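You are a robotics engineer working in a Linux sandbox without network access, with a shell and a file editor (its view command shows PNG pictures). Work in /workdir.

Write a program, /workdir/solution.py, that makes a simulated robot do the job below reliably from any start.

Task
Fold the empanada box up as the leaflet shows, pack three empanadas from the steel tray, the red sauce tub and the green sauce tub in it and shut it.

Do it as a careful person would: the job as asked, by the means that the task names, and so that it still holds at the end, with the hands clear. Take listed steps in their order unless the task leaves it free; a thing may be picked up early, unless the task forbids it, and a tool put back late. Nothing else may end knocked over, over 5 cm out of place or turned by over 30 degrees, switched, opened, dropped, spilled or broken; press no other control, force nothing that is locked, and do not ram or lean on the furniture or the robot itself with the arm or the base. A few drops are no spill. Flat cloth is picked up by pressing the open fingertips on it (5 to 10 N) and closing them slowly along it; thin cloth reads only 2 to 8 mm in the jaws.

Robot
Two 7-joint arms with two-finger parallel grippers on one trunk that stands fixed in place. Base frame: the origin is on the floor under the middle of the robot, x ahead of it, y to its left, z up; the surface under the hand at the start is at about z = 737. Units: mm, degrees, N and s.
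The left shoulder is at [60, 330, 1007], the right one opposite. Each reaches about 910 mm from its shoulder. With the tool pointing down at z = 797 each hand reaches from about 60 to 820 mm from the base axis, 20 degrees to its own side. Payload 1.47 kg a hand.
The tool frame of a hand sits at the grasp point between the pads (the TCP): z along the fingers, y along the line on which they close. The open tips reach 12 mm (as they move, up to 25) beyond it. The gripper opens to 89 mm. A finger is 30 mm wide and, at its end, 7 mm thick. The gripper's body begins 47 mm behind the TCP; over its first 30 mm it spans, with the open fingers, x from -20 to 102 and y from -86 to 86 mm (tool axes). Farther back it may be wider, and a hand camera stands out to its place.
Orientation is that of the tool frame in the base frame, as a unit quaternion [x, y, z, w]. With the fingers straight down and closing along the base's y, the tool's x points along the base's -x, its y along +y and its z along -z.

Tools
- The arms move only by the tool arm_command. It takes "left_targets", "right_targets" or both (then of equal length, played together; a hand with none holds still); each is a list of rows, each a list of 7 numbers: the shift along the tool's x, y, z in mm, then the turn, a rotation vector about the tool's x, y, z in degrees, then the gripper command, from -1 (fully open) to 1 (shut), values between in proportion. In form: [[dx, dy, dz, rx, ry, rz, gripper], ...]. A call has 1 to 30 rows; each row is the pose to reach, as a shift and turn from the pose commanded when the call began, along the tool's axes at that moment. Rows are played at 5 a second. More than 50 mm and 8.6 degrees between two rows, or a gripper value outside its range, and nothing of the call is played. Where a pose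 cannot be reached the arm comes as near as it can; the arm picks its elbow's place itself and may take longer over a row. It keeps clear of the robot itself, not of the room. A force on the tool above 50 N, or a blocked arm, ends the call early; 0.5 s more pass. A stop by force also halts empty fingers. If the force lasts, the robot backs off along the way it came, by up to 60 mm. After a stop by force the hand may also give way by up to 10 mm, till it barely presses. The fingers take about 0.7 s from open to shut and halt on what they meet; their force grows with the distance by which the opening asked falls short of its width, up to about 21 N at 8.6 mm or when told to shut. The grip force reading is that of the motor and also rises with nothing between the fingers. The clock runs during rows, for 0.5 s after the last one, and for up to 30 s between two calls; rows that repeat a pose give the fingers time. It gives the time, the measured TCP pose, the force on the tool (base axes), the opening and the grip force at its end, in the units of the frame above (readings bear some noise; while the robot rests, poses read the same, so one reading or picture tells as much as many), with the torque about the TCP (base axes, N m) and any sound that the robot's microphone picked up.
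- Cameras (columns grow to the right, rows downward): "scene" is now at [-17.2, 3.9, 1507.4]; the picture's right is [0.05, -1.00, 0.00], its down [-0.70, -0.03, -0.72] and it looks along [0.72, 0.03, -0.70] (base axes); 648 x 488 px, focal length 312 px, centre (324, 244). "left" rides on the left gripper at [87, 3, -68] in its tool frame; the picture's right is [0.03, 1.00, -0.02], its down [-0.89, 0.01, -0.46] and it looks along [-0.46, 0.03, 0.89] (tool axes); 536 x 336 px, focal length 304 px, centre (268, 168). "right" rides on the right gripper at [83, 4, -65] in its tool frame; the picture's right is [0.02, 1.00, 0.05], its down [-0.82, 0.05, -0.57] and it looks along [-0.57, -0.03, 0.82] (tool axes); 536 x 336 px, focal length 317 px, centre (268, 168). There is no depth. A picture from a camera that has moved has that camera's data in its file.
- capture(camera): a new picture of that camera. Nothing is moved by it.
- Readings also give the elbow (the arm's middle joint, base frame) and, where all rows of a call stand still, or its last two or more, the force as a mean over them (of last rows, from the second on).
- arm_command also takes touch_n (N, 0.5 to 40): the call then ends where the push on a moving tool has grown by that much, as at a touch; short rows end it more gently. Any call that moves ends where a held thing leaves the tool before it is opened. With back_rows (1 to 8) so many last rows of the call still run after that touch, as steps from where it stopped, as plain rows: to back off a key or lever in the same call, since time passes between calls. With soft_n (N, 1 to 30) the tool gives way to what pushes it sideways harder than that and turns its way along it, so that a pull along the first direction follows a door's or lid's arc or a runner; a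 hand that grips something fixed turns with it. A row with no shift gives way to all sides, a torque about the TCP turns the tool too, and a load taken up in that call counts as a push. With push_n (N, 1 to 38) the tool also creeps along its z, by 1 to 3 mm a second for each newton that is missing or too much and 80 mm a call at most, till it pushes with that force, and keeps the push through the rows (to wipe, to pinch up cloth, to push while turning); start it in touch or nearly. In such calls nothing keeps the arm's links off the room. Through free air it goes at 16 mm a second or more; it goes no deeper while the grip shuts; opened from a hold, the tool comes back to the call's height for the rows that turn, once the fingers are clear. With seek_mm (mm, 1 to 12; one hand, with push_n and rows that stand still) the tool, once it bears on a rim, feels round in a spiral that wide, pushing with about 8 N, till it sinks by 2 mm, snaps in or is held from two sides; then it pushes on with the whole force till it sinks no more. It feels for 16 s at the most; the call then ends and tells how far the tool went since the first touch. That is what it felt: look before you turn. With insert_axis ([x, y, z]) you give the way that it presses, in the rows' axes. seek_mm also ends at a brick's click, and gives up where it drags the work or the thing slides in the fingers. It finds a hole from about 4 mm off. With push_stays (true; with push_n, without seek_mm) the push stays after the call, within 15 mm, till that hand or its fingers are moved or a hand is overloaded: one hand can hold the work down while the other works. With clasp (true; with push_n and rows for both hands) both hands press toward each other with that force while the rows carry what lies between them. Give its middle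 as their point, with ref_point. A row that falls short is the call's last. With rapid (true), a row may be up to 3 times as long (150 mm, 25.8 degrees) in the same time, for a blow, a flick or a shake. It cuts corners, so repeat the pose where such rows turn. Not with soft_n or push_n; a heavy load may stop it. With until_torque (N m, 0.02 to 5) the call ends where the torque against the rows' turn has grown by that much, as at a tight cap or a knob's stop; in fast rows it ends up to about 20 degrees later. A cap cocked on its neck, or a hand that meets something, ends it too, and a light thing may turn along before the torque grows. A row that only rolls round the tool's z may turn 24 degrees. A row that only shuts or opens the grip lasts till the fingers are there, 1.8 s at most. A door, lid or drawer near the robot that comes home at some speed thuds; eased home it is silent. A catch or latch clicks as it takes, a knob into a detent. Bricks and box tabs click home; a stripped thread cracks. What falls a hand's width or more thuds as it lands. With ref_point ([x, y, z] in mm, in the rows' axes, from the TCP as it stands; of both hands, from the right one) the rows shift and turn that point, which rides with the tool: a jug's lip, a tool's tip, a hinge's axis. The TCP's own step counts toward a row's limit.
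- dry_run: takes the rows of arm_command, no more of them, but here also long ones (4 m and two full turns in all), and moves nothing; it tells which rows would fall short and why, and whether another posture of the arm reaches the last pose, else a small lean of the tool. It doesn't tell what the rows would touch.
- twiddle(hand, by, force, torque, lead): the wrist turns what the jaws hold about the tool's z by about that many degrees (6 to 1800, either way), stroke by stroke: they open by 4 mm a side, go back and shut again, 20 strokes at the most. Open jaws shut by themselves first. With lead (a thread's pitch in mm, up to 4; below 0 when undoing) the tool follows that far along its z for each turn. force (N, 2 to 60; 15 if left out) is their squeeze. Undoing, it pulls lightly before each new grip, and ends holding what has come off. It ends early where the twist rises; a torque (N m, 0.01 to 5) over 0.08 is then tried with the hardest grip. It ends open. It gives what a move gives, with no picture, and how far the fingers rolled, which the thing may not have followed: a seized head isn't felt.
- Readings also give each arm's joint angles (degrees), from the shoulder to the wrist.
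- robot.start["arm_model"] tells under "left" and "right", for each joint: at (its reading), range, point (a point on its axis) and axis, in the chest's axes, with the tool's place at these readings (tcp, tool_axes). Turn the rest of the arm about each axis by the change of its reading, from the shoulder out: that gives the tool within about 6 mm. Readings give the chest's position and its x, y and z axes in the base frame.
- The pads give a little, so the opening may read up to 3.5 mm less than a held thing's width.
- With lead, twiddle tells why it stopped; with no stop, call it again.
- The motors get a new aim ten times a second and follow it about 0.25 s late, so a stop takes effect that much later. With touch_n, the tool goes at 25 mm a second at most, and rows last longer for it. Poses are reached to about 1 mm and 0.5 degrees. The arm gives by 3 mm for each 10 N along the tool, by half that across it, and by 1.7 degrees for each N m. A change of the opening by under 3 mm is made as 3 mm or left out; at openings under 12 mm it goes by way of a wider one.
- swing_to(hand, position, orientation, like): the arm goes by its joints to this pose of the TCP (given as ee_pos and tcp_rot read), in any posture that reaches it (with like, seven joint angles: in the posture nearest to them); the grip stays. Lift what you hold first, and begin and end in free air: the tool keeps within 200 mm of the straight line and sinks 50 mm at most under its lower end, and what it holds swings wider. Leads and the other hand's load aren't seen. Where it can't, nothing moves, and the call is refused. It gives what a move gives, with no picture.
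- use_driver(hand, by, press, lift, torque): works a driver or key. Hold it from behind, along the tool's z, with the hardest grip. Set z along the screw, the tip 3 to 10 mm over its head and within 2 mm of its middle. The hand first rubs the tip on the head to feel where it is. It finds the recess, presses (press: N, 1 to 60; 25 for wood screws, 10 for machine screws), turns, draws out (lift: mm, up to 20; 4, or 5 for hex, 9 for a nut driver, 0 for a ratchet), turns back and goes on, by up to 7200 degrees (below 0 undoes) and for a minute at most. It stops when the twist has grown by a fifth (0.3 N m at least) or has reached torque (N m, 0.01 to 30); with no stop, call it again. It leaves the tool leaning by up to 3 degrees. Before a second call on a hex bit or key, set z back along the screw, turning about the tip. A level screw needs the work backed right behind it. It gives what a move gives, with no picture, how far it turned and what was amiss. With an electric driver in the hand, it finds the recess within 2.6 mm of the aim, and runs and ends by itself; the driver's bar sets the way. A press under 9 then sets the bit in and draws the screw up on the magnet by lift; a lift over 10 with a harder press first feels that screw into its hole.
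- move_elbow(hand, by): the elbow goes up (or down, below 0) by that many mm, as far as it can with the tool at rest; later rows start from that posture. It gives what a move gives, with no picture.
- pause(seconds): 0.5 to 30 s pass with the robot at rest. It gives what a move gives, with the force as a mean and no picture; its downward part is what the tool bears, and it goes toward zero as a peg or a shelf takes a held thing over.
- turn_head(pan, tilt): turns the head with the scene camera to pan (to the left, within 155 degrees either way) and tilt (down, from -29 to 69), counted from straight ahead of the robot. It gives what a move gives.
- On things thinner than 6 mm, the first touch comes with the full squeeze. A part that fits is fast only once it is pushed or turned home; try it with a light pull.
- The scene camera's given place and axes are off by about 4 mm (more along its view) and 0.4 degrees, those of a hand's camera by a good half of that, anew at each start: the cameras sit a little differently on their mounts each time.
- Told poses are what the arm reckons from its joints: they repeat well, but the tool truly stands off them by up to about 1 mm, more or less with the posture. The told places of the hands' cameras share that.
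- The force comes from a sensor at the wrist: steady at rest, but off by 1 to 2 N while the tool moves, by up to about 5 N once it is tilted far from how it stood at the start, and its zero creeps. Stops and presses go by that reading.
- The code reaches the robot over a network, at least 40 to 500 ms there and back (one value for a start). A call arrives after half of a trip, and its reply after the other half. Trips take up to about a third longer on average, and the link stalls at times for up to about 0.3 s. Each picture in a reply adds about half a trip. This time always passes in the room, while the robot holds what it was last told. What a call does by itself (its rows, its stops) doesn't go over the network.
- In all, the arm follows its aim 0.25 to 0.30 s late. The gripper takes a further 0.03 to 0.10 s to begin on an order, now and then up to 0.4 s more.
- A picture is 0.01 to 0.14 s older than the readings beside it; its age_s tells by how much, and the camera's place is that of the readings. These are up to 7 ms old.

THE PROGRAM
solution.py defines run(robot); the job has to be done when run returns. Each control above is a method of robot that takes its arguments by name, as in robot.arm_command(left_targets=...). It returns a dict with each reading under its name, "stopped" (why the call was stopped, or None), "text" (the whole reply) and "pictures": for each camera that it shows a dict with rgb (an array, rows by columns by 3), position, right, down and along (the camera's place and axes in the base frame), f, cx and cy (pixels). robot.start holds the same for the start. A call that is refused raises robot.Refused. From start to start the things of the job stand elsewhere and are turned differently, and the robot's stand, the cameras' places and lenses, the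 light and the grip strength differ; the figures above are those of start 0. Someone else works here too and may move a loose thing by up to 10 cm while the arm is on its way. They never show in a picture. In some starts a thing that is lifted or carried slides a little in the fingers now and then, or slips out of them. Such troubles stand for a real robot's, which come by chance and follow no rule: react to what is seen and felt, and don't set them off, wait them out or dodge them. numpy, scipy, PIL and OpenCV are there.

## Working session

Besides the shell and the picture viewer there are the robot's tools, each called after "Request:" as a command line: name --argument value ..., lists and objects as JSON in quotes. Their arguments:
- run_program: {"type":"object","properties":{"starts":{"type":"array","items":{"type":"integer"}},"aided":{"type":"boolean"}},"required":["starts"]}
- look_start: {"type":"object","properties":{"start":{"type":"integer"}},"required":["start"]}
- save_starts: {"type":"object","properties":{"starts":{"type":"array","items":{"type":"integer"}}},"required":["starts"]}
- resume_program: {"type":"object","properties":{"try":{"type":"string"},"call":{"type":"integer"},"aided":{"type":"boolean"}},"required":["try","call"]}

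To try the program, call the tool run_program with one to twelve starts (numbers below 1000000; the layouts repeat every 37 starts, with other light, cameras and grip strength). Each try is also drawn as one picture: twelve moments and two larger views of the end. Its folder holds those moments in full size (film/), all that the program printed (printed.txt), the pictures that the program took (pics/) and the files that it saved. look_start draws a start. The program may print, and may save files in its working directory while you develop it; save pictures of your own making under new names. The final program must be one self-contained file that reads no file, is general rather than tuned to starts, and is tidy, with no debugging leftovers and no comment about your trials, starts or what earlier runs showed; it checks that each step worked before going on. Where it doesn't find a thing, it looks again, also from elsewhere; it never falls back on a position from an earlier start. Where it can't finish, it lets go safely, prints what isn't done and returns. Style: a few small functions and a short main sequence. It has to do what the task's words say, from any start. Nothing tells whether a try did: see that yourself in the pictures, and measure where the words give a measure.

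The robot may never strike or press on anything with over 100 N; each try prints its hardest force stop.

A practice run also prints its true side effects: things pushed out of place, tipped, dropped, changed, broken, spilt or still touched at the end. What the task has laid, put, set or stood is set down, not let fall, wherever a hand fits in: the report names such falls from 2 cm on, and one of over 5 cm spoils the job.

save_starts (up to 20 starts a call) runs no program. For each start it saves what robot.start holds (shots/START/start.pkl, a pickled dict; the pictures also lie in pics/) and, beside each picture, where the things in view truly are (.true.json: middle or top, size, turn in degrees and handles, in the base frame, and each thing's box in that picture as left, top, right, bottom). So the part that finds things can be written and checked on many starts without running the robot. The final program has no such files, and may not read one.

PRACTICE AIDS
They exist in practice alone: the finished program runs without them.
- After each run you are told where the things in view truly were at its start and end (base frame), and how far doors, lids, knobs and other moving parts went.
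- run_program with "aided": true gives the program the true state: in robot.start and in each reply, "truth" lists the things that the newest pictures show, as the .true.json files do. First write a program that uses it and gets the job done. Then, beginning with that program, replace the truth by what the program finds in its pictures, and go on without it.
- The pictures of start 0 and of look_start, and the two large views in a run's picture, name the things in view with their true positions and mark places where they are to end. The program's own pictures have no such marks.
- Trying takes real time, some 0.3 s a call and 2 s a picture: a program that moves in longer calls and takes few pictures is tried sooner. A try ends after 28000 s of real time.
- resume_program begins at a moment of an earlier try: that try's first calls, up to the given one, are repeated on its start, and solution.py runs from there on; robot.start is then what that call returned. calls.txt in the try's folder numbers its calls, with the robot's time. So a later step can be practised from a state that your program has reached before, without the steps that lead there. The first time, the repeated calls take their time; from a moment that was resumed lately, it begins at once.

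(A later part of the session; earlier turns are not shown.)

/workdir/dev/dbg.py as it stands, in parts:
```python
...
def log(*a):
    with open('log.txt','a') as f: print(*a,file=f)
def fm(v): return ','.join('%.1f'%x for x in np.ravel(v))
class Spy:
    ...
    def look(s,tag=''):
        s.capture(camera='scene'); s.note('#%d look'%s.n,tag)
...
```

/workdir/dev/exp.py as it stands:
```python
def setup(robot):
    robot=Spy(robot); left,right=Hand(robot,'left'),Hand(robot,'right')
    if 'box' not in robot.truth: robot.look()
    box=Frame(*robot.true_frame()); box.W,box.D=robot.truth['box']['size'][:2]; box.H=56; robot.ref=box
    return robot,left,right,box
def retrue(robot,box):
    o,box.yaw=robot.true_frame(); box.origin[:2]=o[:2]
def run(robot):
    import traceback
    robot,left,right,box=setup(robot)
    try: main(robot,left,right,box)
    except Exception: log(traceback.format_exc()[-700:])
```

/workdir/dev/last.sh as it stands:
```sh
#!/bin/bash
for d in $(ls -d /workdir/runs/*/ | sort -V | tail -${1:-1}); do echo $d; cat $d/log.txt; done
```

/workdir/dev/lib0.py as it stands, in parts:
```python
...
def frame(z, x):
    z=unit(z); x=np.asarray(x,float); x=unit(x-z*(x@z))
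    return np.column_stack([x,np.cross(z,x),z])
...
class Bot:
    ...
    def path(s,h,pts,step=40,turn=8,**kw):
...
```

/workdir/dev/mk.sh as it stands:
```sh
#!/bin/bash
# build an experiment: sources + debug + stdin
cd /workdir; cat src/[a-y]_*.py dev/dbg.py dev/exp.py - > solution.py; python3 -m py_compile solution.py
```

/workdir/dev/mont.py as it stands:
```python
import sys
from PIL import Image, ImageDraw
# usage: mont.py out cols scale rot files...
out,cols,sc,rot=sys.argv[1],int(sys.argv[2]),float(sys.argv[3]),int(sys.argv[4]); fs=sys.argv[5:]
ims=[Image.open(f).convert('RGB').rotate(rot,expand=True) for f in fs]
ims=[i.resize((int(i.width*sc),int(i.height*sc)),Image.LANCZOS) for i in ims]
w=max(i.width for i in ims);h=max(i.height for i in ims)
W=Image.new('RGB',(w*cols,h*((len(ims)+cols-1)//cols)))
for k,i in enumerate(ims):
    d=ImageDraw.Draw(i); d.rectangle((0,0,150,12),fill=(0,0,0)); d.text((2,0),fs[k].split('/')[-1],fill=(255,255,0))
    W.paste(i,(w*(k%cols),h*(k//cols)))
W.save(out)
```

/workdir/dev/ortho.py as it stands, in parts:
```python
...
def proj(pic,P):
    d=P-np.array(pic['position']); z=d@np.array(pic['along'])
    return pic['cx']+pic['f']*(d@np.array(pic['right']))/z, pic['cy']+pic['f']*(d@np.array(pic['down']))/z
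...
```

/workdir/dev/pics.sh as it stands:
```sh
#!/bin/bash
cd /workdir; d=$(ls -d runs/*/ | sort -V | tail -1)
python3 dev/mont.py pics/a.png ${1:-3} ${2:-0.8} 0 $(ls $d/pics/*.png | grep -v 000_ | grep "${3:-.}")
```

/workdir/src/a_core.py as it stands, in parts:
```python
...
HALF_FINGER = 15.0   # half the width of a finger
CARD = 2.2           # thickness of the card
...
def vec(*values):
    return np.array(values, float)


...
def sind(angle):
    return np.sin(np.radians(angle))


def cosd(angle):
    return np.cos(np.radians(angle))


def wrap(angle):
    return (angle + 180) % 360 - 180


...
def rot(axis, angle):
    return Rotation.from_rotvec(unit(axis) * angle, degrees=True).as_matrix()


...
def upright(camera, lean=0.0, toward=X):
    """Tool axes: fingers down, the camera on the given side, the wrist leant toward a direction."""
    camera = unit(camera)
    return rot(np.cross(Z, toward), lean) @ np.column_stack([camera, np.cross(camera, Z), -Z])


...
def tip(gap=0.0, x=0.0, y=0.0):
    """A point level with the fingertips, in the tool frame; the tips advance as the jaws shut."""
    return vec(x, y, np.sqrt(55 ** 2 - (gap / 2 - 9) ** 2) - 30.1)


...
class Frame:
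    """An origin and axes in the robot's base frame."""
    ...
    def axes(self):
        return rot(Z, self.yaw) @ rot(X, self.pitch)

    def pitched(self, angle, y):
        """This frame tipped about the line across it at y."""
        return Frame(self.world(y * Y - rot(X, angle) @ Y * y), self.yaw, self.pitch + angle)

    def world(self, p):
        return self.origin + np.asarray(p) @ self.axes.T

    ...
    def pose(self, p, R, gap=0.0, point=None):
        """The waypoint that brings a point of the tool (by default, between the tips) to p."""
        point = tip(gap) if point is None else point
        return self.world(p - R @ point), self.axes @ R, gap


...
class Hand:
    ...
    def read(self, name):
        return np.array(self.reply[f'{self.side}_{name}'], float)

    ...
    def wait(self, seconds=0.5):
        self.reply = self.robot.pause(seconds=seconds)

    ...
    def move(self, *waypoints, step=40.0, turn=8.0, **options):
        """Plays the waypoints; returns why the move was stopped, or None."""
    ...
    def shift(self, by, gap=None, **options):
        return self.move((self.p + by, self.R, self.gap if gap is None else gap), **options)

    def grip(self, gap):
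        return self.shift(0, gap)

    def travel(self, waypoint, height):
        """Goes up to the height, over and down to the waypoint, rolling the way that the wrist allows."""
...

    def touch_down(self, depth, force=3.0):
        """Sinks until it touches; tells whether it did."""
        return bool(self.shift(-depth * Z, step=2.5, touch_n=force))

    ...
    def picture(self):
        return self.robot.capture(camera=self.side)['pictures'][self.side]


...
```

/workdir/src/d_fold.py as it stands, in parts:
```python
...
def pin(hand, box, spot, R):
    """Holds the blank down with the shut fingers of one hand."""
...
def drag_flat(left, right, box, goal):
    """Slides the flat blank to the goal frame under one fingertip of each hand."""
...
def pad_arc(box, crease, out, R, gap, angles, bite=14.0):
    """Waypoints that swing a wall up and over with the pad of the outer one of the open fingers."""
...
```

```bash
cd /workdir && cat > dev/rect.py <<'E'
import numpy as np,cv2,json,sys
sys.path.insert(0,'dev')
from ortho import proj
def load(f):
    p=json.load(open(f[:-4]+'.json')); p['rgb']=cv2.imread(f)[...,::-1].copy(); return p
def rect(pic,o,yaw,res=0.6,xr=(-190,190),yr=(-240,420)):
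    c,s=np.cos(np.radians(yaw)),np.sin(np.radians(yaw))
    x,y=np.meshgrid(np.arange(xr[1],xr[0],-res),np.arange(yr[1],yr[0],-res),indexing='ij')
    P=np.stack([o[0]+c*x-s*y,o[1]+s*x+c*y,0*x+o[2]],-1)
    u,v=proj(pic,P); d=(P-pic['position'])@np.array(pic['along']); u[d<10]=-99
    return cv2.remap(pic['rgb'],u.astype('f4'),v.astype('f4'),cv2.INTER_CUBIC)
if __name__=='__main__':
    import glob
    ims=[]
    for f in sorted(glob.glob('runs/002_start0/pics/*left.png')):
        p=load(f); im=rect(p,(548,227,739),-10,1.6); cv2.putText(im,f[-12:-9],(5,20),0,.7,(255,255,0),2); ims.append(im)
    while len(ims)%3: ims.append(ims[0]*0)
    cv2.imwrite('pics/a.png',np.vstack([np.hstack(ims[i:i+3]) for i in range(0,len(ims),3)])[...,::-1])
E
python3 dev/rect.py
```

```text
(no output)
```

View /workdir/pics/a.png

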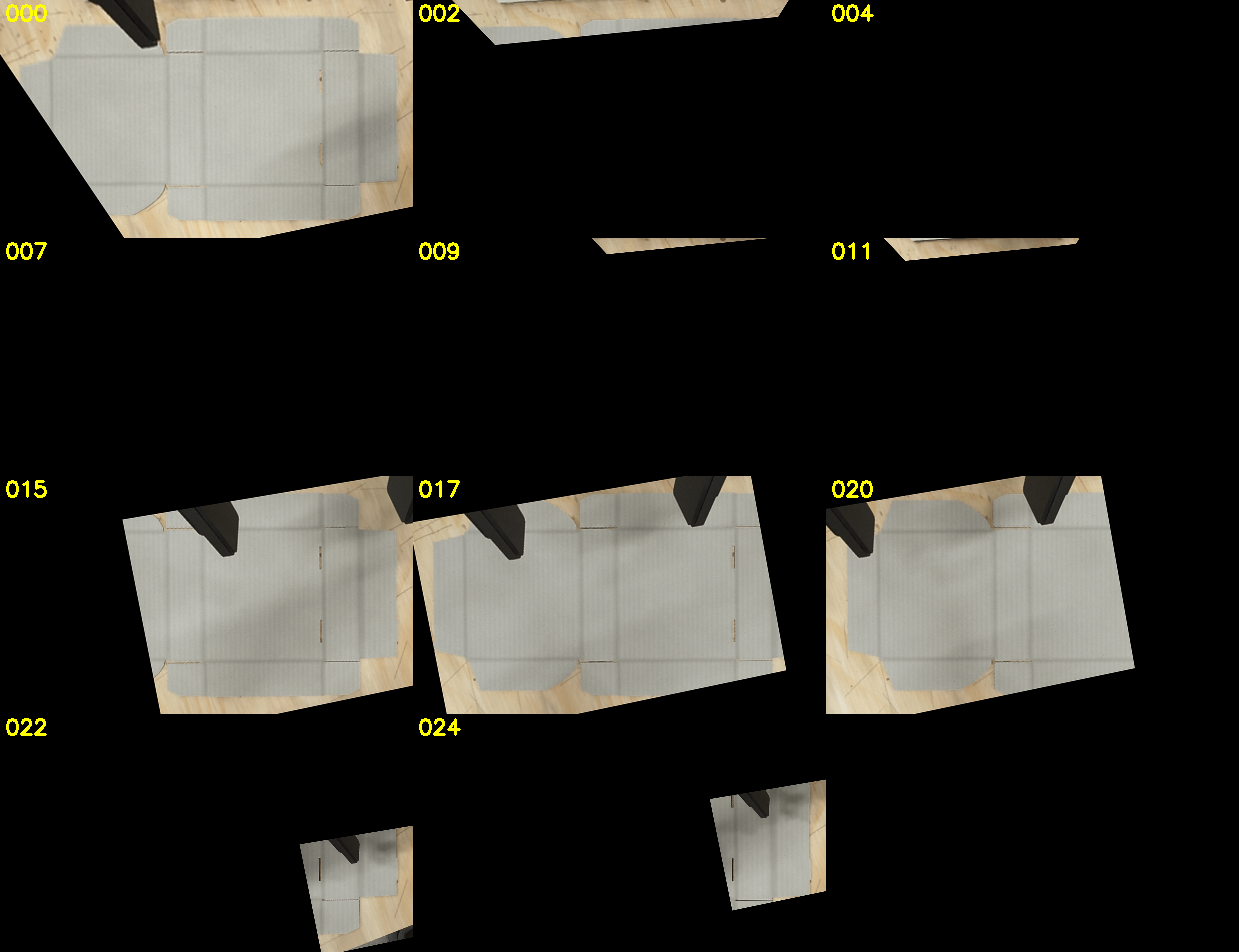

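```bash
cd /workdir && cat > /tmp/z.py <<'E'
import sys; sys.path.insert(0,'dev')
from rect import *
def view(f,xr,yr,res):
    im=rect(load(f),(548,227,739),-10,res,xr,yr).astype(float); im=np.clip((im-90)*1.7,0,255).astype('u1')
    for x in range(-180,181,20):
        r=int((xr[1]-x)/res); cv2.putText(im,str(x),(0,r+4),0,.4,(255,0,0),1)
        for y in range(-240,421,20):
            c=int((yr[1]-y)/res); cv2.circle(im,(c,r),1,(0,0,255),-1)
            if x==0: cv2.putText(im,str(y),(c-14,10),0,.4,(255,0,0),1)
    return im
a=view('runs/002_start0/pics/020_left.png',(-170,-40),(80,400),.28)
b=view('runs/002_start0/pics/022_left.png',(-170,-20),(-230,-70),.28)
c=view('runs/002_start0/pics/024_left.png',(-170,-20),(-230,-70),.28)
d=np.hstack([b,c]); w=min(a.shape[1],d.shape[1])
cv2.imwrite('pics/a.png',np.vstack([a[:,:w],d[:,:w]])[...,::-1])
E
python3 /tmp/z.py
```

```text
(no output)
```

View /workdir/pics/a.png

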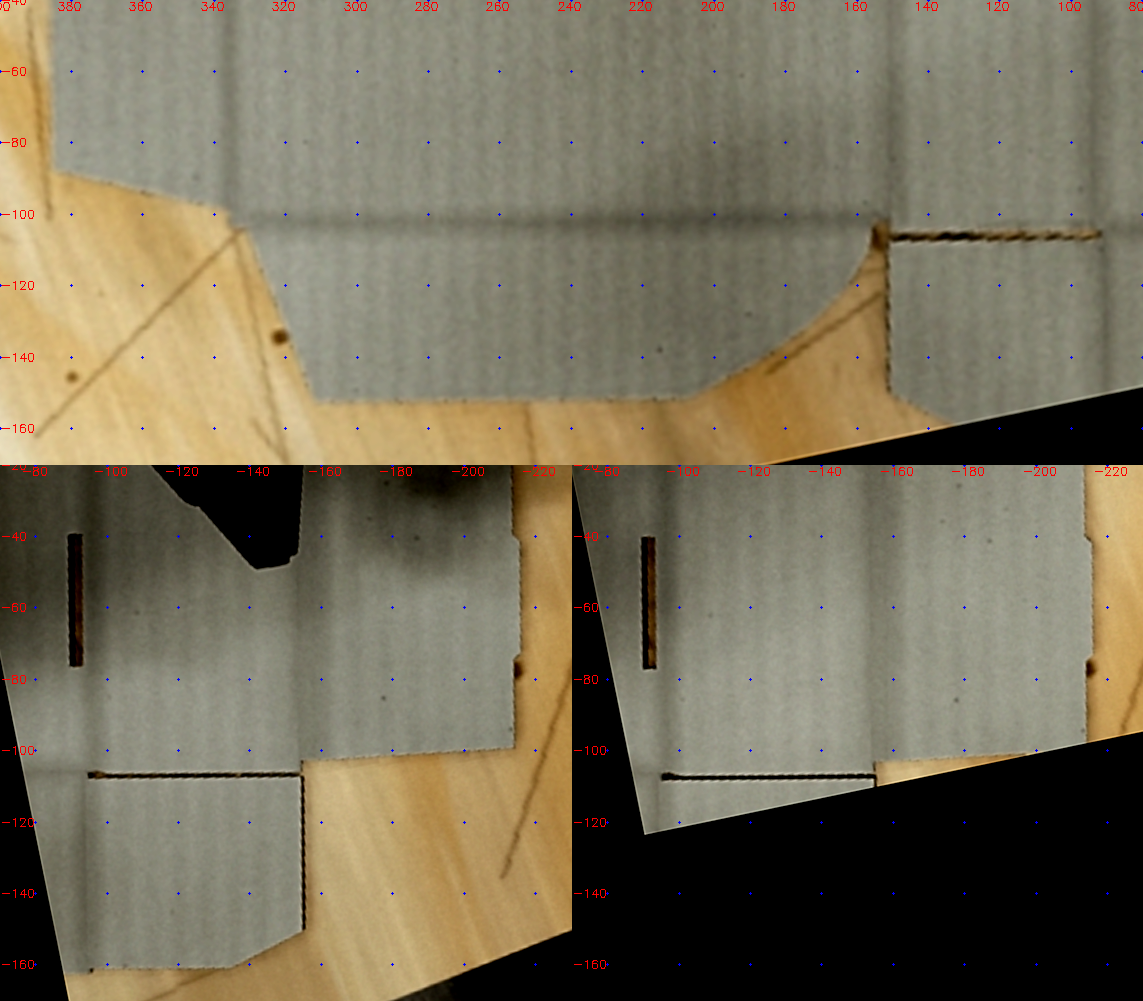

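```bash
cd /workdir && cat >> src/d_fold.py <<'E'


def side_hold(box):
    """Where and how the left hand grips the near side."""
    return vec(-box.W / 2, 30, 18), upright(Y)


def tip_back(left, box, start, end):
    """Tips the blank, held by its near side, about the lid's crease; returns its frame."""
    frames = [box.pitched(-angle, box.D / 2 + box.H) for angle in np.linspace(start, end, 11)]
    left.move(*[frame.pose(*side_hold(box)) for frame in frames[1:]])
    return frames[-1]


def fold_far_side(left, right, box):
    """With the blank tipped up, the right hand takes the far side by its front ear and rolls it over."""
    up = box.pitched(-20, box.D / 2 + box.H)
    crease, ear, R = vec(box.W / 2, 0, 1), vec(box.H - 18, -box.D / 2 - 25, 0), upright(X, 90, -Y)
    right.travel(up.pose(crease + ear - 60 * Y, R, 60), box.origin[2] + 190)
    tip_back(left, box, 0, 20)
    right.move(up.pose(crease + ear, R, 60, tip()), step=15)
    right.grip(0)
    way = [up.pose(crease + rot(-Y, angle) @ ear, rot(-Y, angle) @ R) for angle in np.arange(0, 141, 5)]
    right.move(*way)
    right.wait(12)
    right.move(*way[:15:-1])
    right.grip(40)
    right.shift(up.axes @ vec(0, -50, 50))
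    tip_back(left, box, 20, 0)


def fold_ear(hand, box, side, end, R, overbend=160):
    """Sweeps an ear inward with the shut fingers, far enough that it springs back to a right angle."""
    corner, inward, out = vec(side * box.W / 2, end * box.D / 2, 12), -side * X, end * Y
    last = HALF_FINGER + CARD + 45 * sind(overbend)
    way = [box.pose(corner + a * inward + b * out, R)
           for a, b in ((-45, 38), (35, 38), (52, 10), (55, -25), (50, -50), (last, -50))]
    hand.travel(way[0], box.origin[2] + 130)
    hand.move(*way[1:], step=10)
    hand.wait(2)
    hand.robot.look('max')
    hand.move(box.pose(corner + 50 * inward - 75 * out, R), step=10)
    hand.shift(90 * Z)
E
dev/mk.sh <<'E'
def main(robot,left,right,box):
    robot.verbose=True; W,D,H=box.W,box.D,box.H
    left.shift(30*Z,step=10)
    left.travel(box.pose(*side_hold(box),50,tip()),850); left.grip(0)
    fold_far_side(left,right,box); robot.look()
    for s in (1,-1):
        fold_ear(right,box,s,-1,upright(X,30,-Y)); robot.look(); right.picture(); log(right.read('joint angles'))
    left.picture()
E
```

```text
(no output)
```

Request:
resume_program --try "025_start0" --call 30 --aided true

```text
start 0: the program ran to its end; ended at 67 s after 2 calls; force stops 0; side effects: none; picture: runs/027_start0/film.png
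truly, at the start (base frame, mm): empanada box middle [548.0, 227.0, 738.0], turned -10.0 degrees; empanada middle [579.0, -161.0, 755.0], turned -111.0 degrees; empanada box inside top [548.0, 228.0, 739.0], turned -10.0 degrees; empanada middle [715.0, -198.0, 755.0], turned -110.0 degrees; empanada middle [636.0, -212.0, 755.0], turned -120.0 degrees; sauce tub middle [495.0, -203.0, 755.0], turned -88.0 degrees; sauce tub middle [521.0, -99.0, 755.0], turned -156.0 degrees; empanada box left side middle [416.0, 249.0, 738.0], turned to 0.0 degrees (shut 90.0, open 0.0); empanada box left front ear middle [396.0, 128.0, 738.0], turned to -0.0 degrees (shut 90.0, open 0.0); empanada box front wall middle [527.0, 104.0, 738.0], turned to -0.0 degrees (shut 90.0, open 0.0); empanada box wall top middle [522.0, 74.0, 738.0], turned to -0.0 degrees (shut 90.0, open 0.0); empanada box inner wall middle [516.0, 45.0, 738.0], turned to -0.0 degrees (shut 90.0, open 0.0); steel tray middle [615.0, -180.0, 743.0], turned -104.0 degrees; empanada box left back ear middle [437.0, 370.0, 738.0], turned to 0.0 degrees (shut 90.0, open 0.0); empanada box back wall middle [569.0, 349.0, 738.0], turned to -0.0 degrees (shut 90.0, open 0.0); empanada box right side middle [679.0, 204.0, 738.0], turned to 0.0 degrees (shut 90.0, open 0.0)
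truly, at the end (base frame, mm): empanada box middle [473.0, 241.0, 738.0], turned 3.0 degrees; empanada middle [579.0, -161.0, 755.0], turned -111.0 degrees; empanada box inside top [473.0, 242.0, 739.0], turned 3.0 degrees; empanada middle [715.0, -198.0, 755.0], turned -110.0 degrees; empanada middle [636.0, -212.0, 755.0], turned -120.0 degrees; sauce tub middle [495.0, -203.0, 755.0], turned -88.0 degrees; sauce tub middle [521.0, -99.0, 755.0], turned -156.0 degrees; empanada box left side middle [367.0, 234.0, 766.0], turned to 87.5 degrees (shut 90.0, open 0.0); empanada box left back ear middle [354.0, 356.0, 765.0], turned to -10.7 degrees (shut 90.0, open 0.0); empanada box left front ear middle [369.0, 112.0, 765.0], turned to -10.7 degrees (shut 90.0, open 0.0); empanada box back wall middle [466.0, 365.0, 738.0], turned to 0.0 degrees (shut 90.0, open 0.0); empanada box front wall middle [481.0, 117.0, 738.0], turned to 0.0 degrees (shut 90.0, open 0.0); empanada box wall top middle [483.0, 86.0, 738.0], turned to 0.1 degrees (shut 90.0, open 0.0); empanada box inner wall middle [484.0, 56.0, 738.0], turned to 0.0 degrees (shut 90.0, open 0.0); empanada box left lid wing middle [334.0, 481.0, 738.0], turned to 0.0 degrees (shut 90.0, open 0.0); empanada box lid middle [459.0, 485.0, 738.0], turned to -0.0 degrees (shut 90.0, open 0.0)
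truly, parts that move: empanada box left side turns from 90 (shut) to 0 (open) degrees: 0 at the start, 0 to 87.6 on the way, 87.5 at the end; empanada box left front ear turns from 90 (shut) to 0 (open) degrees: -0 at the start, -10.7 to -0 on the way, -10.7 at the end; empanada box front wall turns from 90 (shut) to 0 (open) degrees: -0 at the start, -0 to -0 on the way, 0 at the end; empanada box wall top turns from 90 (shut) to 0 (open) degrees: -0 at the start, -0 to 0.1 on the way, 0.1 at the end; empanada box inner wall turns from 90 (shut) to 0 (open) degrees: -0 at the start, -0 to -0 on the way, 0 at the end; empanada box left back ear turns from 90 (shut) to 0 (open) degrees: 0 at the start, -10.7 to 0 on the way, -10.7 at the end; empanada box back wall turns from 90 (shut) to 0 (open) degrees: -0 at the start, -0 to -0 on the way, 0 at the end; empanada box right side turns from 90 (shut) to 0 (open) degrees: 0 at the start, 0 to 0 on the way, 0 at the end
```

```bash
cd /workdir && dev/last.sh; dev/pics.sh 3 0.75
```

```text
/workdir/runs/027_start0/
63 #1 l -0.0,61.0,40.9 F 0.4,-0.1,-0.1 g0   box(473,241,738)y3 t0 lfe=-11 ls=88
67 #2 l -105.0,30.3,77.5 F 1.9,2.4,0.7 g50   
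Traceback (most recent call last):
  File "solution.py", line 367, in run
    try: main(robot,left,right,box)
         ~~~~^^^^^^^^^^^^^^^^^^^^^^
  File "solution.py", line 372, in main
    left.travel(box.pose(*side_hold(box),50,tip()),850); left.grip(0)
    ~~~~~~~~~~~^^^^^^^^^^^^^^^^^^^^^^^^^^^^^^^^^^^^^^^^
  File "solution.py", line 193, in travel
    raise Failed(f'the {self.side} hand could not get to its place: {why}')
<run_path>.Failed: the left hand could not get to its place: fell short
```

```bash
cd /workdir && python3 - <<'E'
s=open('src/d_fold.py').read()
s=s.replace("""    tip_back(left, box, 0, 20)
    right.move(up.pose(crease + ear""","""    left.travel(box.pose(*side_hold(box), 50, tip()), box.origin[2] + 115)
    left.grip(0)
    tip_back(left, box, 0, 20)
    right.move(up.pose(crease + ear""")
open('src/d_fold.py','w').write(s)
E
dev/mk.sh <<'E'
def main(robot,left,right,box):
    robot.verbose=True; W,D,H=box.W,box.D,box.H
    left.shift(30*Z,step=10)
    fold_far_side(left,right,box); robot.look()
    for s in (1,-1):
        fold_ear(right,box,s,-1,upright(X,30,-Y)); robot.look(); right.picture(); log(right.read('joint angles'))
    left.picture()
E
```

```text
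(no output)
```

Request:
resume_program --try "025_start0" --call 30 --aided true

```text
start 0: the program ran to its end; ended at 138 s after 34 calls; force stops 0; side effects: eb box left side is still touched; picture: runs/028_start0/film.png
truly, at the start (base frame, mm): empanada box middle [548.0, 227.0, 738.0], turned -10.0 degrees; empanada middle [579.0, -161.0, 755.0], turned -111.0 degrees; empanada box inside top [548.0, 228.0, 739.0], turned -10.0 degrees; empanada middle [715.0, -198.0, 755.0], turned -110.0 degrees; empanada middle [636.0, -212.0, 755.0], turned -120.0 degrees; sauce tub middle [495.0, -203.0, 755.0], turned -88.0 degrees; sauce tub middle [521.0, -99.0, 755.0], turned -156.0 degrees; empanada box left side middle [416.0, 249.0, 738.0], turned to 0.0 degrees (shut 90.0, open 0.0); empanada box left front ear middle [396.0, 128.0, 738.0], turned to -0.0 degrees (shut 90.0, open 0.0); empanada box front wall middle [527.0, 104.0, 738.0], turned to -0.0 degrees (shut 90.0, open 0.0); empanada box wall top middle [522.0, 74.0, 738.0], turned to -0.0 degrees (shut 90.0, open 0.0); empanada box inner wall middle [516.0, 45.0, 738.0], turned to -0.0 degrees (shut 90.0, open 0.0); steel tray middle [615.0, -180.0, 743.0], turned -104.0 degrees; empanada box left back ear middle [437.0, 370.0, 738.0], turned to 0.0 degrees (shut 90.0, open 0.0); empanada box back wall middle [569.0, 349.0, 738.0], turned to -0.0 degrees (shut 90.0, open 0.0); empanada box right side middle [679.0, 204.0, 738.0], turned to 0.0 degrees (shut 90.0, open 0.0)
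truly, at the end (base frame, mm): empanada box middle [479.0, 240.0, 738.0], turned 3.0 degrees; empanada middle [579.0, -161.0, 755.0], turned -111.0 degrees; empanada box inside top [479.0, 241.0, 739.0], turned 3.0 degrees; empanada middle [636.0, -212.0, 755.0], turned -120.0 degrees; sauce tub middle [495.0, -203.0, 755.0], turned -88.0 degrees; sauce tub middle [521.0, -99.0, 755.0], turned -156.0 degrees; empanada box left side middle [374.0, 234.0, 767.0], turned to 90.0 degrees (shut 90.0, open 0.0); empanada box left back ear middle [362.0, 356.0, 767.0], turned to -10.7 degrees (shut 90.0, open 0.0); empanada box left front ear middle [408.0, 144.0, 766.0], turned to 92.5 degrees (shut 90.0, open 0.0); empanada box back wall middle [472.0, 364.0, 739.0], turned to -0.5 degrees (shut 90.0, open 0.0); empanada box front wall middle [486.0, 116.0, 738.0], turned to 0.8 degrees (shut 90.0, open 0.0); empanada box wall top middle [487.0, 85.0, 738.0], turned to -0.1 degrees (shut 90.0, open 0.0); empanada box right side middle [591.0, 246.0, 766.0], turned to 74.8 degrees (shut 90.0, open 0.0); empanada box inner wall middle [489.0, 55.0, 738.0], turned to -0.2 degrees (shut 90.0, open 0.0); empanada box left lid wing middle [341.0, 481.0, 738.0], turned to 0.0 degrees (shut 90.0, open 0.0); empanada box lid middle [466.0, 484.0, 738.0], turned to -0.0 degrees (shut 90.0, open 0.0)
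truly, parts that move: empanada box left side turns from 90 (shut) to 0 (open) degrees: 0 at the start, 0 to 90.8 on the way, 90 at the end; empanada box left front ear turns from 90 (shut) to 0 (open) degrees: -0 at the start, -10.7 to 163.4 on the way, 92.5 at the end; empanada box front wall turns from 90 (shut) to 0 (open) degrees: -0 at the start, -10.3 to 0.8 on the way, 0.8 at the end; empanada box wall top turns from 90 (shut) to 0 (open) degrees: -0 at the start, -3 to 0.1 on the way, -0.1 at the end; empanada box inner wall turns from 90 (shut) to 0 (open) degrees: -0 at the start, -2.3 to -0 on the way, -0.2 at the end; empanada box left back ear turns from 90 (shut) to 0 (open) degrees: 0 at the start, -10.7 to 0 on the way, -10.7 at the end; empanada box back wall turns from 90 (shut) to 0 (open) degrees: -0 at the start, -1.1 to 9.3 on the way, -0.5 at the end; empanada box right side turns from 90 (shut) to 0 (open) degrees: 0 at the start, 0 to 139.1 on the way, 74.8 at the end
```

```bash
cd /workdir && dev/last.sh; dev/pics.sh 3 0.75
```

```text
/workdir/runs/028_start0/
63 #1 l -0.2,60.9,41.1 F 0.0,0.0,-0.4 g0   box(473,241,738)y3 t0 lfe=-11 ls=88
67 #2 r 144.0,-179.1,122.1 F -0.0,-0.5,0.5 g60   
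71 #3 l -105.0,29.2,42.2 F 0.2,-0.0,0.1 g50   
72 #4 l -105.6,29.6,41.8 F 0.2,0.1,0.2 g2   box(478,241,738)y3 t0 ls=90
75 #5 l -104.2,51.1,81.5 F 0.2,0.5,-0.4 g2   bw=9 box(479,249,790)y3 t20
77 #6 r 143.3,-126.3,103.3 F -0.2,-0.4,0.2 g60   box(478,249,790)y3 t20
79 #7 r 143.3,-126.4,103.7 F -0.0,-0.3,0.4 g2   box(478,249,791)y3 t20
84 #8 r 102.3,-113.4,138.5 F -0.3,0.1,0.2 g2   box(478,250,791)y3 t20 rs=94
86 #9 r 76.8,-117.8,126.4 F -0.3,0.6,0.8 g2   bw=8 box(478,250,791)y3 t19 fw=-10 iw=-2 ls=91 rfe=-1 rs=139 wt=-3
102 #11 r 112.0,-113.4,138.1 F 0.1,-0.4,0.2 g2   bw=9 fw=-2 ls=90 rfe=0 rs=80 wt=-2
103 #12 r 112.1,-113.4,138.3 F -0.2,-0.4,0.3 g40   box(478,250,788)y3 t19 ls=89
104 #13 r 111.7,-143.6,202.4 F -0.3,-0.5,0.1 g40   
107 #14 l -104.6,28.9,42.5 F 0.1,-0.2,0.6 g2   bw=-1 box(479,240,738)y3 t0 fw=1 iw=0 ls=90 wt=0
107 #15 look  
111 #16 r 150.5,-145.0,35.0 F -0.2,-0.2,0.3 g0   box(479,240,739)y3 t1
117 #17 r 63.5,-57.1,34.1 F -0.4,-0.6,0.2 g0   box(479,240,738)y3 t0 rfe=151 rs=78
118 #18 r 70.5,-58.1,34.8 F -0.2,-0.4,0.5 g0   rfe=157
120 #20 look max rfe=158
122 #21 r 65.3,-54.3,33.5 F -0.4,-0.3,0.2 g0   rfe=153
123 #22 r 65.2,-54.3,123.8 F 0.3,-0.4,0.0 g0   rfe=91 rs=75
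123 #23 look  
[175.2 -88.9 -86.5  78.3 -79.2  65.2  68.6]
126 #25 r -150.4,-145.2,32.6 F -0.1,-0.3,0.2 g0   lbe=-11
131 #26 r -55.0,-56.9,33.2 F 0.3,-0.4,0.5 g0   lfe=146 rfe=90
132 #27 r -72.2,-57.3,32.9 F 0.2,-0.2,0.2 g0   lfe=163
134 #29 look max bw=0
136 #30 r -55.5,-32.1,32.8 F 0.3,-0.1,0.4 g0   lfe=144
137 #31 r -55.5,-32.2,122.7 F -0.0,-0.2,0.3 g0   lfe=93
137 #32 look  
[170.4 -88.5 -87.2 100.3 -87.   62.2  87.6]
```

View /workdir/pics/a.png

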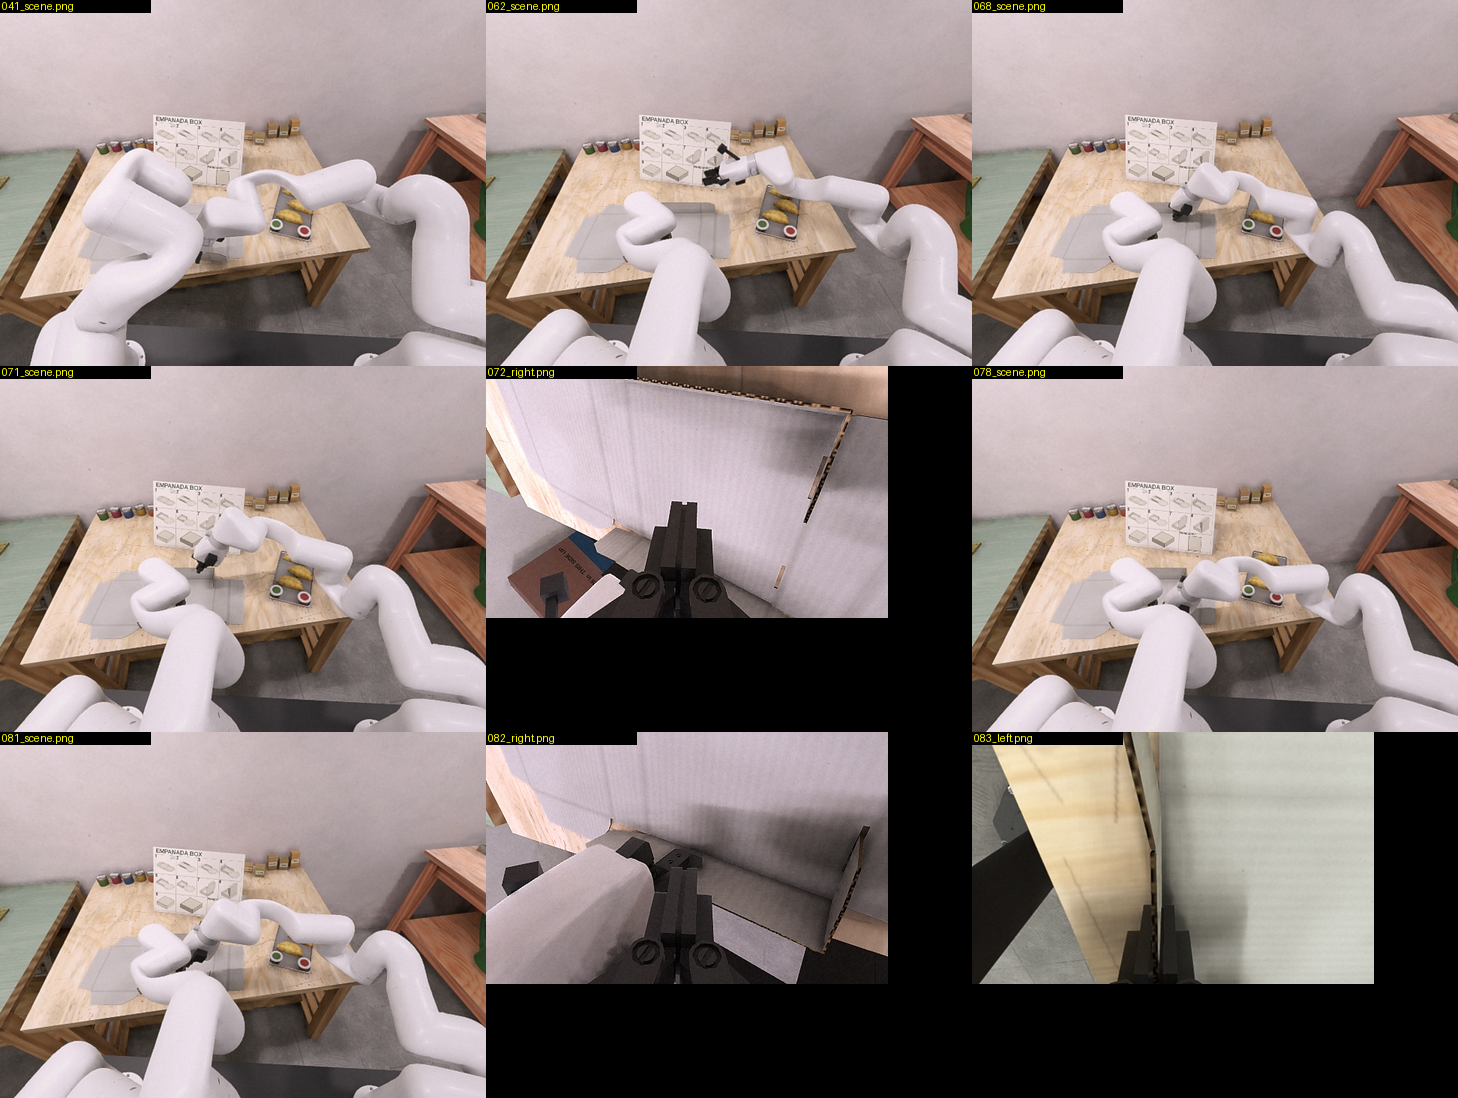

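```bash
cd /workdir && python3 -c "
import pickle
s=pickle.load(open('shots/0/start.pkl','rb'))
for h in('left','right'): print(s['arm_model'][h])
"; tail -1 runs/028_start0/calls.txt
```

```text
{'at': [77.0, -15.77, -51.15, 119.53, -12.89, 70.98, -148.86], 'range': [[-175.0, 175.0], [-116.0, 118.0], [-175.0, 175.0], [-3.0, 181.0], [-175.0, 175.0], [-95.0, 178.0], [-175.0, 175.0]], 'point': [[60.0, 330.0, 0.0], [60.0, 330.0, 0.0], [42.1, 407.6, 282.0], [89.1, 385.9, 290.9], [396.0, 220.2, 250.7], [396.0, 220.2, 250.7], [461.0, 180.8, 153.7]], 'axis': [[0.0, 0.0, -1.0], [0.9744, 0.225, 0.0], [0.0612, -0.2648, -0.9624], [0.4425, 0.8714, -0.2117], [-0.8086, 0.4898, 0.326], [0.5179, 0.8555, -0.0009], [0.0006, 0.0007, 1.0]], 'slides': [False, False, False, False, False, False, False], 'tcp': [460.9, 180.7, 3.9], 'tool_axes': [[-1.0, 0.0008, 0.0006], [0.0008, 1.0, -0.0007], [-0.0006, -0.0007, -1.0]]}
{'at': [84.4, -45.3, -61.1, 126.23, -39.01, 82.02, -141.06], 'range': [[-175.0, 175.0], [-116.0, 118.0], [-175.0, 175.0], [-3.0, 181.0], [-175.0, 175.0], [-95.0, 178.0], [-175.0, 175.0]], 'point': [[60.0, -330.0, 0.0], [60.0, -330.0, 0.0], [39.7, -537.3, 206.1], [87.2, -524.0, 224.1], [388.2, -343.6, 236.4], [388.2, -343.6, 236.4], [447.4, -295.9, 139.4]], 'axis': [[0.0, 0.0, 1.0], [-0.9952, 0.0976, 0.0], [-0.0694, -0.7074, 0.7034], [-0.4209, 0.66, 0.6222], [0.7706, 0.6221, -0.1386], [-0.6283, 0.778, -0.0015], [0.0011, -0.001, -1.0]], 'slides': [False, False, False, False, False, False, False], 'tcp': [447.6, -296.1, -10.4], 'tool_axes': [[-1.0, 0.0003, -0.0011], [0.0003, 1.0, -0.001], [0.0011, -0.001, -1.0]]}
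64 137.8 s capture
```

```bash
cd /workdir && cat >> src/d_fold.py <<'E'


def roll_front(left, right, box):
    """Raises the front wall with the back of a finger, rolls it over the ears and pinches it home."""
    H, crease = box.H, vec(0, -box.D / 2, 0)

    def pusher(y, z, lean, gap):
        return box.pose(crease + vec(0, y, z), upright(X, lean, -Y), gap, tip(gap, 0, -gap / 2 - 7))

    def backer(z, lean, gap):
        return box.pose(crease + vec(0, -1, z), upright(X, lean, -Y), gap, tip(gap, 0, max(gap, 7) / 2))

    tip_back(left, box, 0, 12)
    right.travel(pusher(-2 * H - 15, 45, 45, 0), box.origin[2] + 160)
    right.move(pusher(-2 * H + 14, 45, 45, 0), step=10)
    right.picture()
    tip_back(left, box, 12, 0)
    right.robot.look()
    r = 2 * H - 12
    way = [pusher(-r * cosd(a), r * sind(a), np.interp(a, (50, 90), (45, 25)), np.interp(a, (50, 90), (0, 42)))
           for a in np.arange(30, 91, 6)]
    way += [pusher(3 + 37 * cosd(a), H + 2 + 37 * sind(a), 25, 42) for a in np.arange(75, -1, -15)]
    way += [backer(H - 24, 20, 40), backer(H - 28, 12, 38), backer(H - 32, 5, 34), backer(H - 36, 0, 30), backer(14, 0, 26),
            backer(14, 0, 18), backer(14, 0, 12), backer(14, 0, 0)]
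    for k in range(0, len(way), 2):
        right.move(*way[k:k + 2], step=8)
        if k % 4 == 2: right.picture()
E
dev/mk.sh <<'E'
def main(robot,left,right,box):
    robot.verbose=True; W,D,H=box.W,box.D,box.H; left.gap=0
    box.origin[:2]=478,241
    right.shift(vec(60,-60,40))
    r=robot.move_elbow(hand='right',by=300); log(r['right_joint angles'],r['right_elbow'],r['t'])
    roll_front(left,right,box); robot.look(); log(right.read('joint angles'))
    right.grip(40); robot.look()
E
```

```text
(no output)
```

Request:
resume_program --try "028_start0" --call 64 --aided true

```text
start 0: the program ran to its end; ended at 174 s after 30 calls; force stops 0; side effects: eb box front is still touched; eb box inner is still touched; eb box left side is still touched; picture: runs/029_start0/film.png
truly, at the start (base frame, mm): empanada box middle [548.0, 227.0, 738.0], turned -10.0 degrees; empanada middle [579.0, -161.0, 755.0], turned -111.0 degrees; empanada box inside top [548.0, 228.0, 739.0], turned -10.0 degrees; empanada middle [715.0, -198.0, 755.0], turned -110.0 degrees; empanada middle [636.0, -212.0, 755.0], turned -120.0 degrees; sauce tub middle [495.0, -203.0, 755.0], turned -88.0 degrees; sauce tub middle [521.0, -99.0, 755.0], turned -156.0 degrees; empanada box left side middle [416.0, 249.0, 738.0], turned to 0.0 degrees (shut 90.0, open 0.0); empanada box left front ear middle [396.0, 128.0, 738.0], turned to -0.0 degrees (shut 90.0, open 0.0); empanada box front wall middle [527.0, 104.0, 738.0], turned to -0.0 degrees (shut 90.0, open 0.0); empanada box wall top middle [522.0, 74.0, 738.0], turned to -0.0 degrees (shut 90.0, open 0.0); empanada box inner wall middle [516.0, 45.0, 738.0], turned to -0.0 degrees (shut 90.0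, open 0.0); steel tray middle [615.0, -180.0, 743.0], turned -104.0 degrees; empanada box left back ear middle [437.0, 370.0, 738.0], turned to 0.0 degrees (shut 90.0, open 0.0); empanada box back wall middle [569.0, 349.0, 738.0], turned to -0.0 degrees (shut 90.0, open 0.0); empanada box right side middle [679.0, 204.0, 738.0], turned to 0.0 degrees (shut 90.0, open 0.0)
truly, at the end (base frame, mm): empanada box middle [478.0, 243.0, 738.0], turned 3.0 degrees; empanada middle [579.0, -161.0, 755.0], turned -111.0 degrees; empanada box inside top [478.0, 244.0, 739.0], turned 3.0 degrees; empanada middle [636.0, -212.0, 755.0], turned -120.0 degrees; sauce tub middle [495.0, -203.0, 755.0], turned -88.0 degrees; sauce tub middle [521.0, -99.0, 755.0], turned -156.0 degrees; empanada box wall top middle [484.0, 150.0, 795.0], turned to 76.2 degrees (shut 90.0, open 0.0); empanada box inner wall middle [482.0, 179.0, 789.0], turned to 26.9 degrees (shut 90.0, open 0.0); empanada box left side middle [373.0, 237.0, 766.0], turned to 90.1 degrees (shut 90.0, open 0.0); empanada box front wall middle [484.0, 148.0, 766.0], turned to 90.5 degrees (shut 90.0, open 0.0); empanada box left back ear middle [360.0, 359.0, 766.0], turned to -10.6 degrees (shut 90.0, open 0.0); empanada box right side middle [582.0, 249.0, 766.0], turned to 91.4 degrees (shut 90.0, open 0.0); empanada box back wall middle [471.0, 367.0, 738.0], turned to 0.0 degrees (shut 90.0, open 0.0); empanada box left lid wing middle [339.0, 484.0, 738.0], turned to 0.3 degrees (shut 90.0, open 0.0); empanada box lid middle [463.0, 487.0, 738.0], turned to -0.0 degrees (shut 90.0, open 0.0); empanada box right lid wing middle [588.0, 499.0, 738.0], turned to 0.4 degrees (shut 90.0, open 0.0)
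truly, parts that move: empanada box left side turns from 90 (shut) to 0 (open) degrees: 0 at the start, 0 to 92.1 on the way, 90.1 at the end; empanada box left front ear turns from 90 (shut) to 0 (open) degrees: -0 at the start, -10.7 to 163.4 on the way, 92.5 at the end; empanada box front wall turns from 90 (shut) to 0 (open) degrees: -0 at the start, -10.3 to 90.7 on the way, 90.5 at the end; empanada box wall top turns from 90 (shut) to 0 (open) degrees: -0 at the start, -3 to 84.1 on the way, 76.2 at the end; empanada box inner wall turns from 90 (shut) to 0 (open) degrees: -0 at the start, -2.3 to 26.9 on the way, 26.9 at the end; empanada box left back ear turns from 90 (shut) to 0 (open) degrees: 0 at the start, -10.7 to 0 on the way, -10.6 at the end; empanada box back wall turns from 90 (shut) to 0 (open) degrees: -0 at the start, -1.1 to 9.3 on the way, 0 at the end; empanada box right side turns from 90 (shut) to 0 (open) degrees: 0 at the start, 0 to 139.1 on the way, 91.4 at the end
```

```bash
cd /workdir && dev/last.sh; dev/pics.sh 3 0.75 right
```

```text
/workdir/runs/029_start0/
139 #1 r 1.6,-94.9,162.7 F 0.0,0.0,0.2 g0   box(479,240,738)y3 t0 fw=1 lbe=-11 lfe=92 ls=90 rfe=90 rs=75
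[173.5, -40.2, -122.1, 104.3, -16.8, 33.0, 48.0] [274.0, -310.1, 1213.0] 141.2
144 #3 l -104.8,42.1,66.0 F 0.6,0.3,-0.5 g2   bw=6 box(479,245,768)y3 t12 ls=89
147 #4 r 0.9,-245.0,57.6 F -0.0,-0.4,0.5 g0   box(478,244,767)y3 t11
148 #5 r 1.5,-216.2,57.5 F -0.1,-0.4,0.4 g0   box(478,244,767)y3 t12
151 #7 l -104.7,30.2,42.5 F 0.7,0.2,0.4 g2   bw=0 box(479,241,743)y3 t2 fw=21 iw=7 ls=92 wt=8
151 #8 look  
153 #9 r 1.2,-199.0,71.4 F -0.0,-0.9,-0.4 g0   box(479,241,738)y3 t0 fw=33 iw=8 ls=90 wt=9
155 #10 r 1.0,-184.8,86.4 F -0.2,-1.2,-0.2 g0   box(479,241,739)y3 t0 fw=44 wt=8
157 #12 r 0.5,-171.9,97.9 F 0.3,-0.9,0.5 g10   box(479,241,738)y3 t0 fw=57 iw=6 wt=7
159 #13 r 0.2,-156.6,105.2 F -0.0,-0.9,0.3 g23   fw=69
160 #15 r 0.8,-140.1,109.6 F -0.1,-1.1,0.9 g36   fw=81 wt=6
162 #16 r 0.6,-119.0,103.2 F 0.4,-1.8,0.1 g41   box(479,242,738)y3 t0 fw=90 iw=9 rfe=93 wt=10
163 #18 r 0.5,-102.7,94.6 F -0.5,-2.3,2.3 g42   box(479,243,738)y3 t0 fw=91 iw=14 rfe=99 wt=32
165 #19 r 0.7,-92.2,78.5 F -0.0,-2.2,4.2 g42   box(479,242,738)y3 t0 rfe=111 rs=81 wt=63
167 #21 r 0.7,-84.2,68.6 F -0.7,-1.6,11.2 g42   iw=13 rfe=113 rs=91 wt=84
168 #22 r 0.1,-80.6,71.4 F -1.4,-2.1,19.2 g39   box(477,244,738)y4 t0 iw=15 wt=83
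170 #24 r 0.1,-80.8,71.4 F -2.2,-4.6,19.8 g38   iw=17 rfe=112 wt=82
171 #25 r 0.3,-83.0,72.6 F -4.5,-6.1,22.4 g32   iw=21 rfe=111 wt=79
172 #27 r 0.3,-82.9,72.5 F -3.8,-5.2,22.6 g32   iw=25 rfe=110 wt=77
172 #28 look  
[174.9 -85.9 -90.5  87.9 -83.4  76.   79.1]
174 #29 r 0.5,-80.0,67.8 F -0.6,3.0,15.0 g44   box(478,243,738)y3 t0 fw=90 iw=27 wt=76
174 #30 look  
```

View /workdir/pics/a.png

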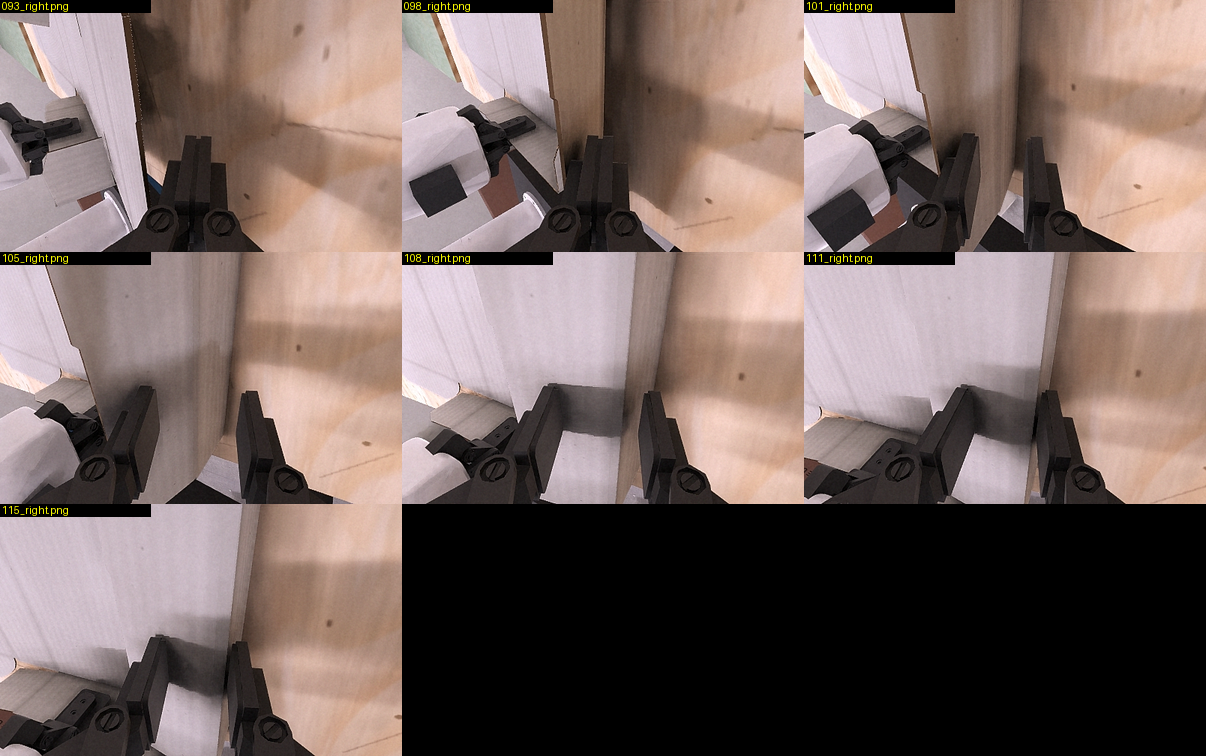

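```bash
cd /workdir && python3 - <<'E'
s=open('src/d_fold.py').read()
s=s.replace("np.arange(0, 141, 5)","np.arange(0, 151, 5)").replace("right.wait(12)","right.robot.look(); right.picture(); right.wait(12)").replace("way[:15:-1]","way[:18:-1]").replace("overbend=160","overbend=150")
open('src/d_fold.py','w').write(s)
s=open('src/a_core.py').read()
s=s.replace('''    def touch_down(self''','''    def unwind(self):
        """Takes the twin posture in which the shoulder joints are far from their stops."""
        q = self.read('joint angles')
        twin = np.r_[wrap(q[0] + 180), -q[1], wrap(q[2] + 180), q[3:]]
        self.reply = self.robot.swing_to(hand=self.side, position=self.p.tolist(), like=twin.tolist(),
                                         orientation=Rotation.from_matrix(self.R).as_quat().tolist())

    def touch_down(self''')
open('src/a_core.py','w').write(s)
E
dev/mk.sh <<'E'
def main(robot,left,right,box):
    def J(): log('J',left.read('joint angles').round(),left.read('elbow'),right.read('joint angles').round(),right.read('elbow'))
    for h in (left,right):
        try: h.unwind()
        except robot.Refused as e: log(e)
    J(); robot.look()
    table=Frame((364.5,0,737),11.0)
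    goal=Frame(table.world(vec(box.W/2+box.H-20,215,0)),9)
    drag_flat(left,right,box,goal); J()
    robot.look('goal '+fm(goal.origin)); retrue(robot,box)
    pin(left,box,vec(10,box.D/2-40,0),upright(X,15,Y)); retrue(robot,box)
    R=rot(X,20)@upright(Y,18,-X); crease=vec(-box.W/2,-box.D/2+30,0)
    way=pad_arc(box,crease,-X,R,70,np.r_[0:40:3,40:139:7],12)
    p,R,g=way[0]; p=p-box.axes@X*10
    right.travel((p+25*Z,R,g),850); right.move((p,R,g),step=8); right.move(way[0],step=3)
    right.move(*way); J()
    right.wait(8); robot.look()
    right.move(*way[::-1][:13]); right.shift(80*Z); robot.look()
    left.shift(30*Z,step=10)
    fold_far_side(left,right,box); robot.look(); J()
    for s in (1,-1):
        fold_ear(right,box,s,-1,upright(X,30,-Y)); robot.look(); J()
    robot.verbose=True
    roll_front(left,right,box); robot.look(); J()
    right.grip(40); robot.look()
E
```

```text
(no output)
```

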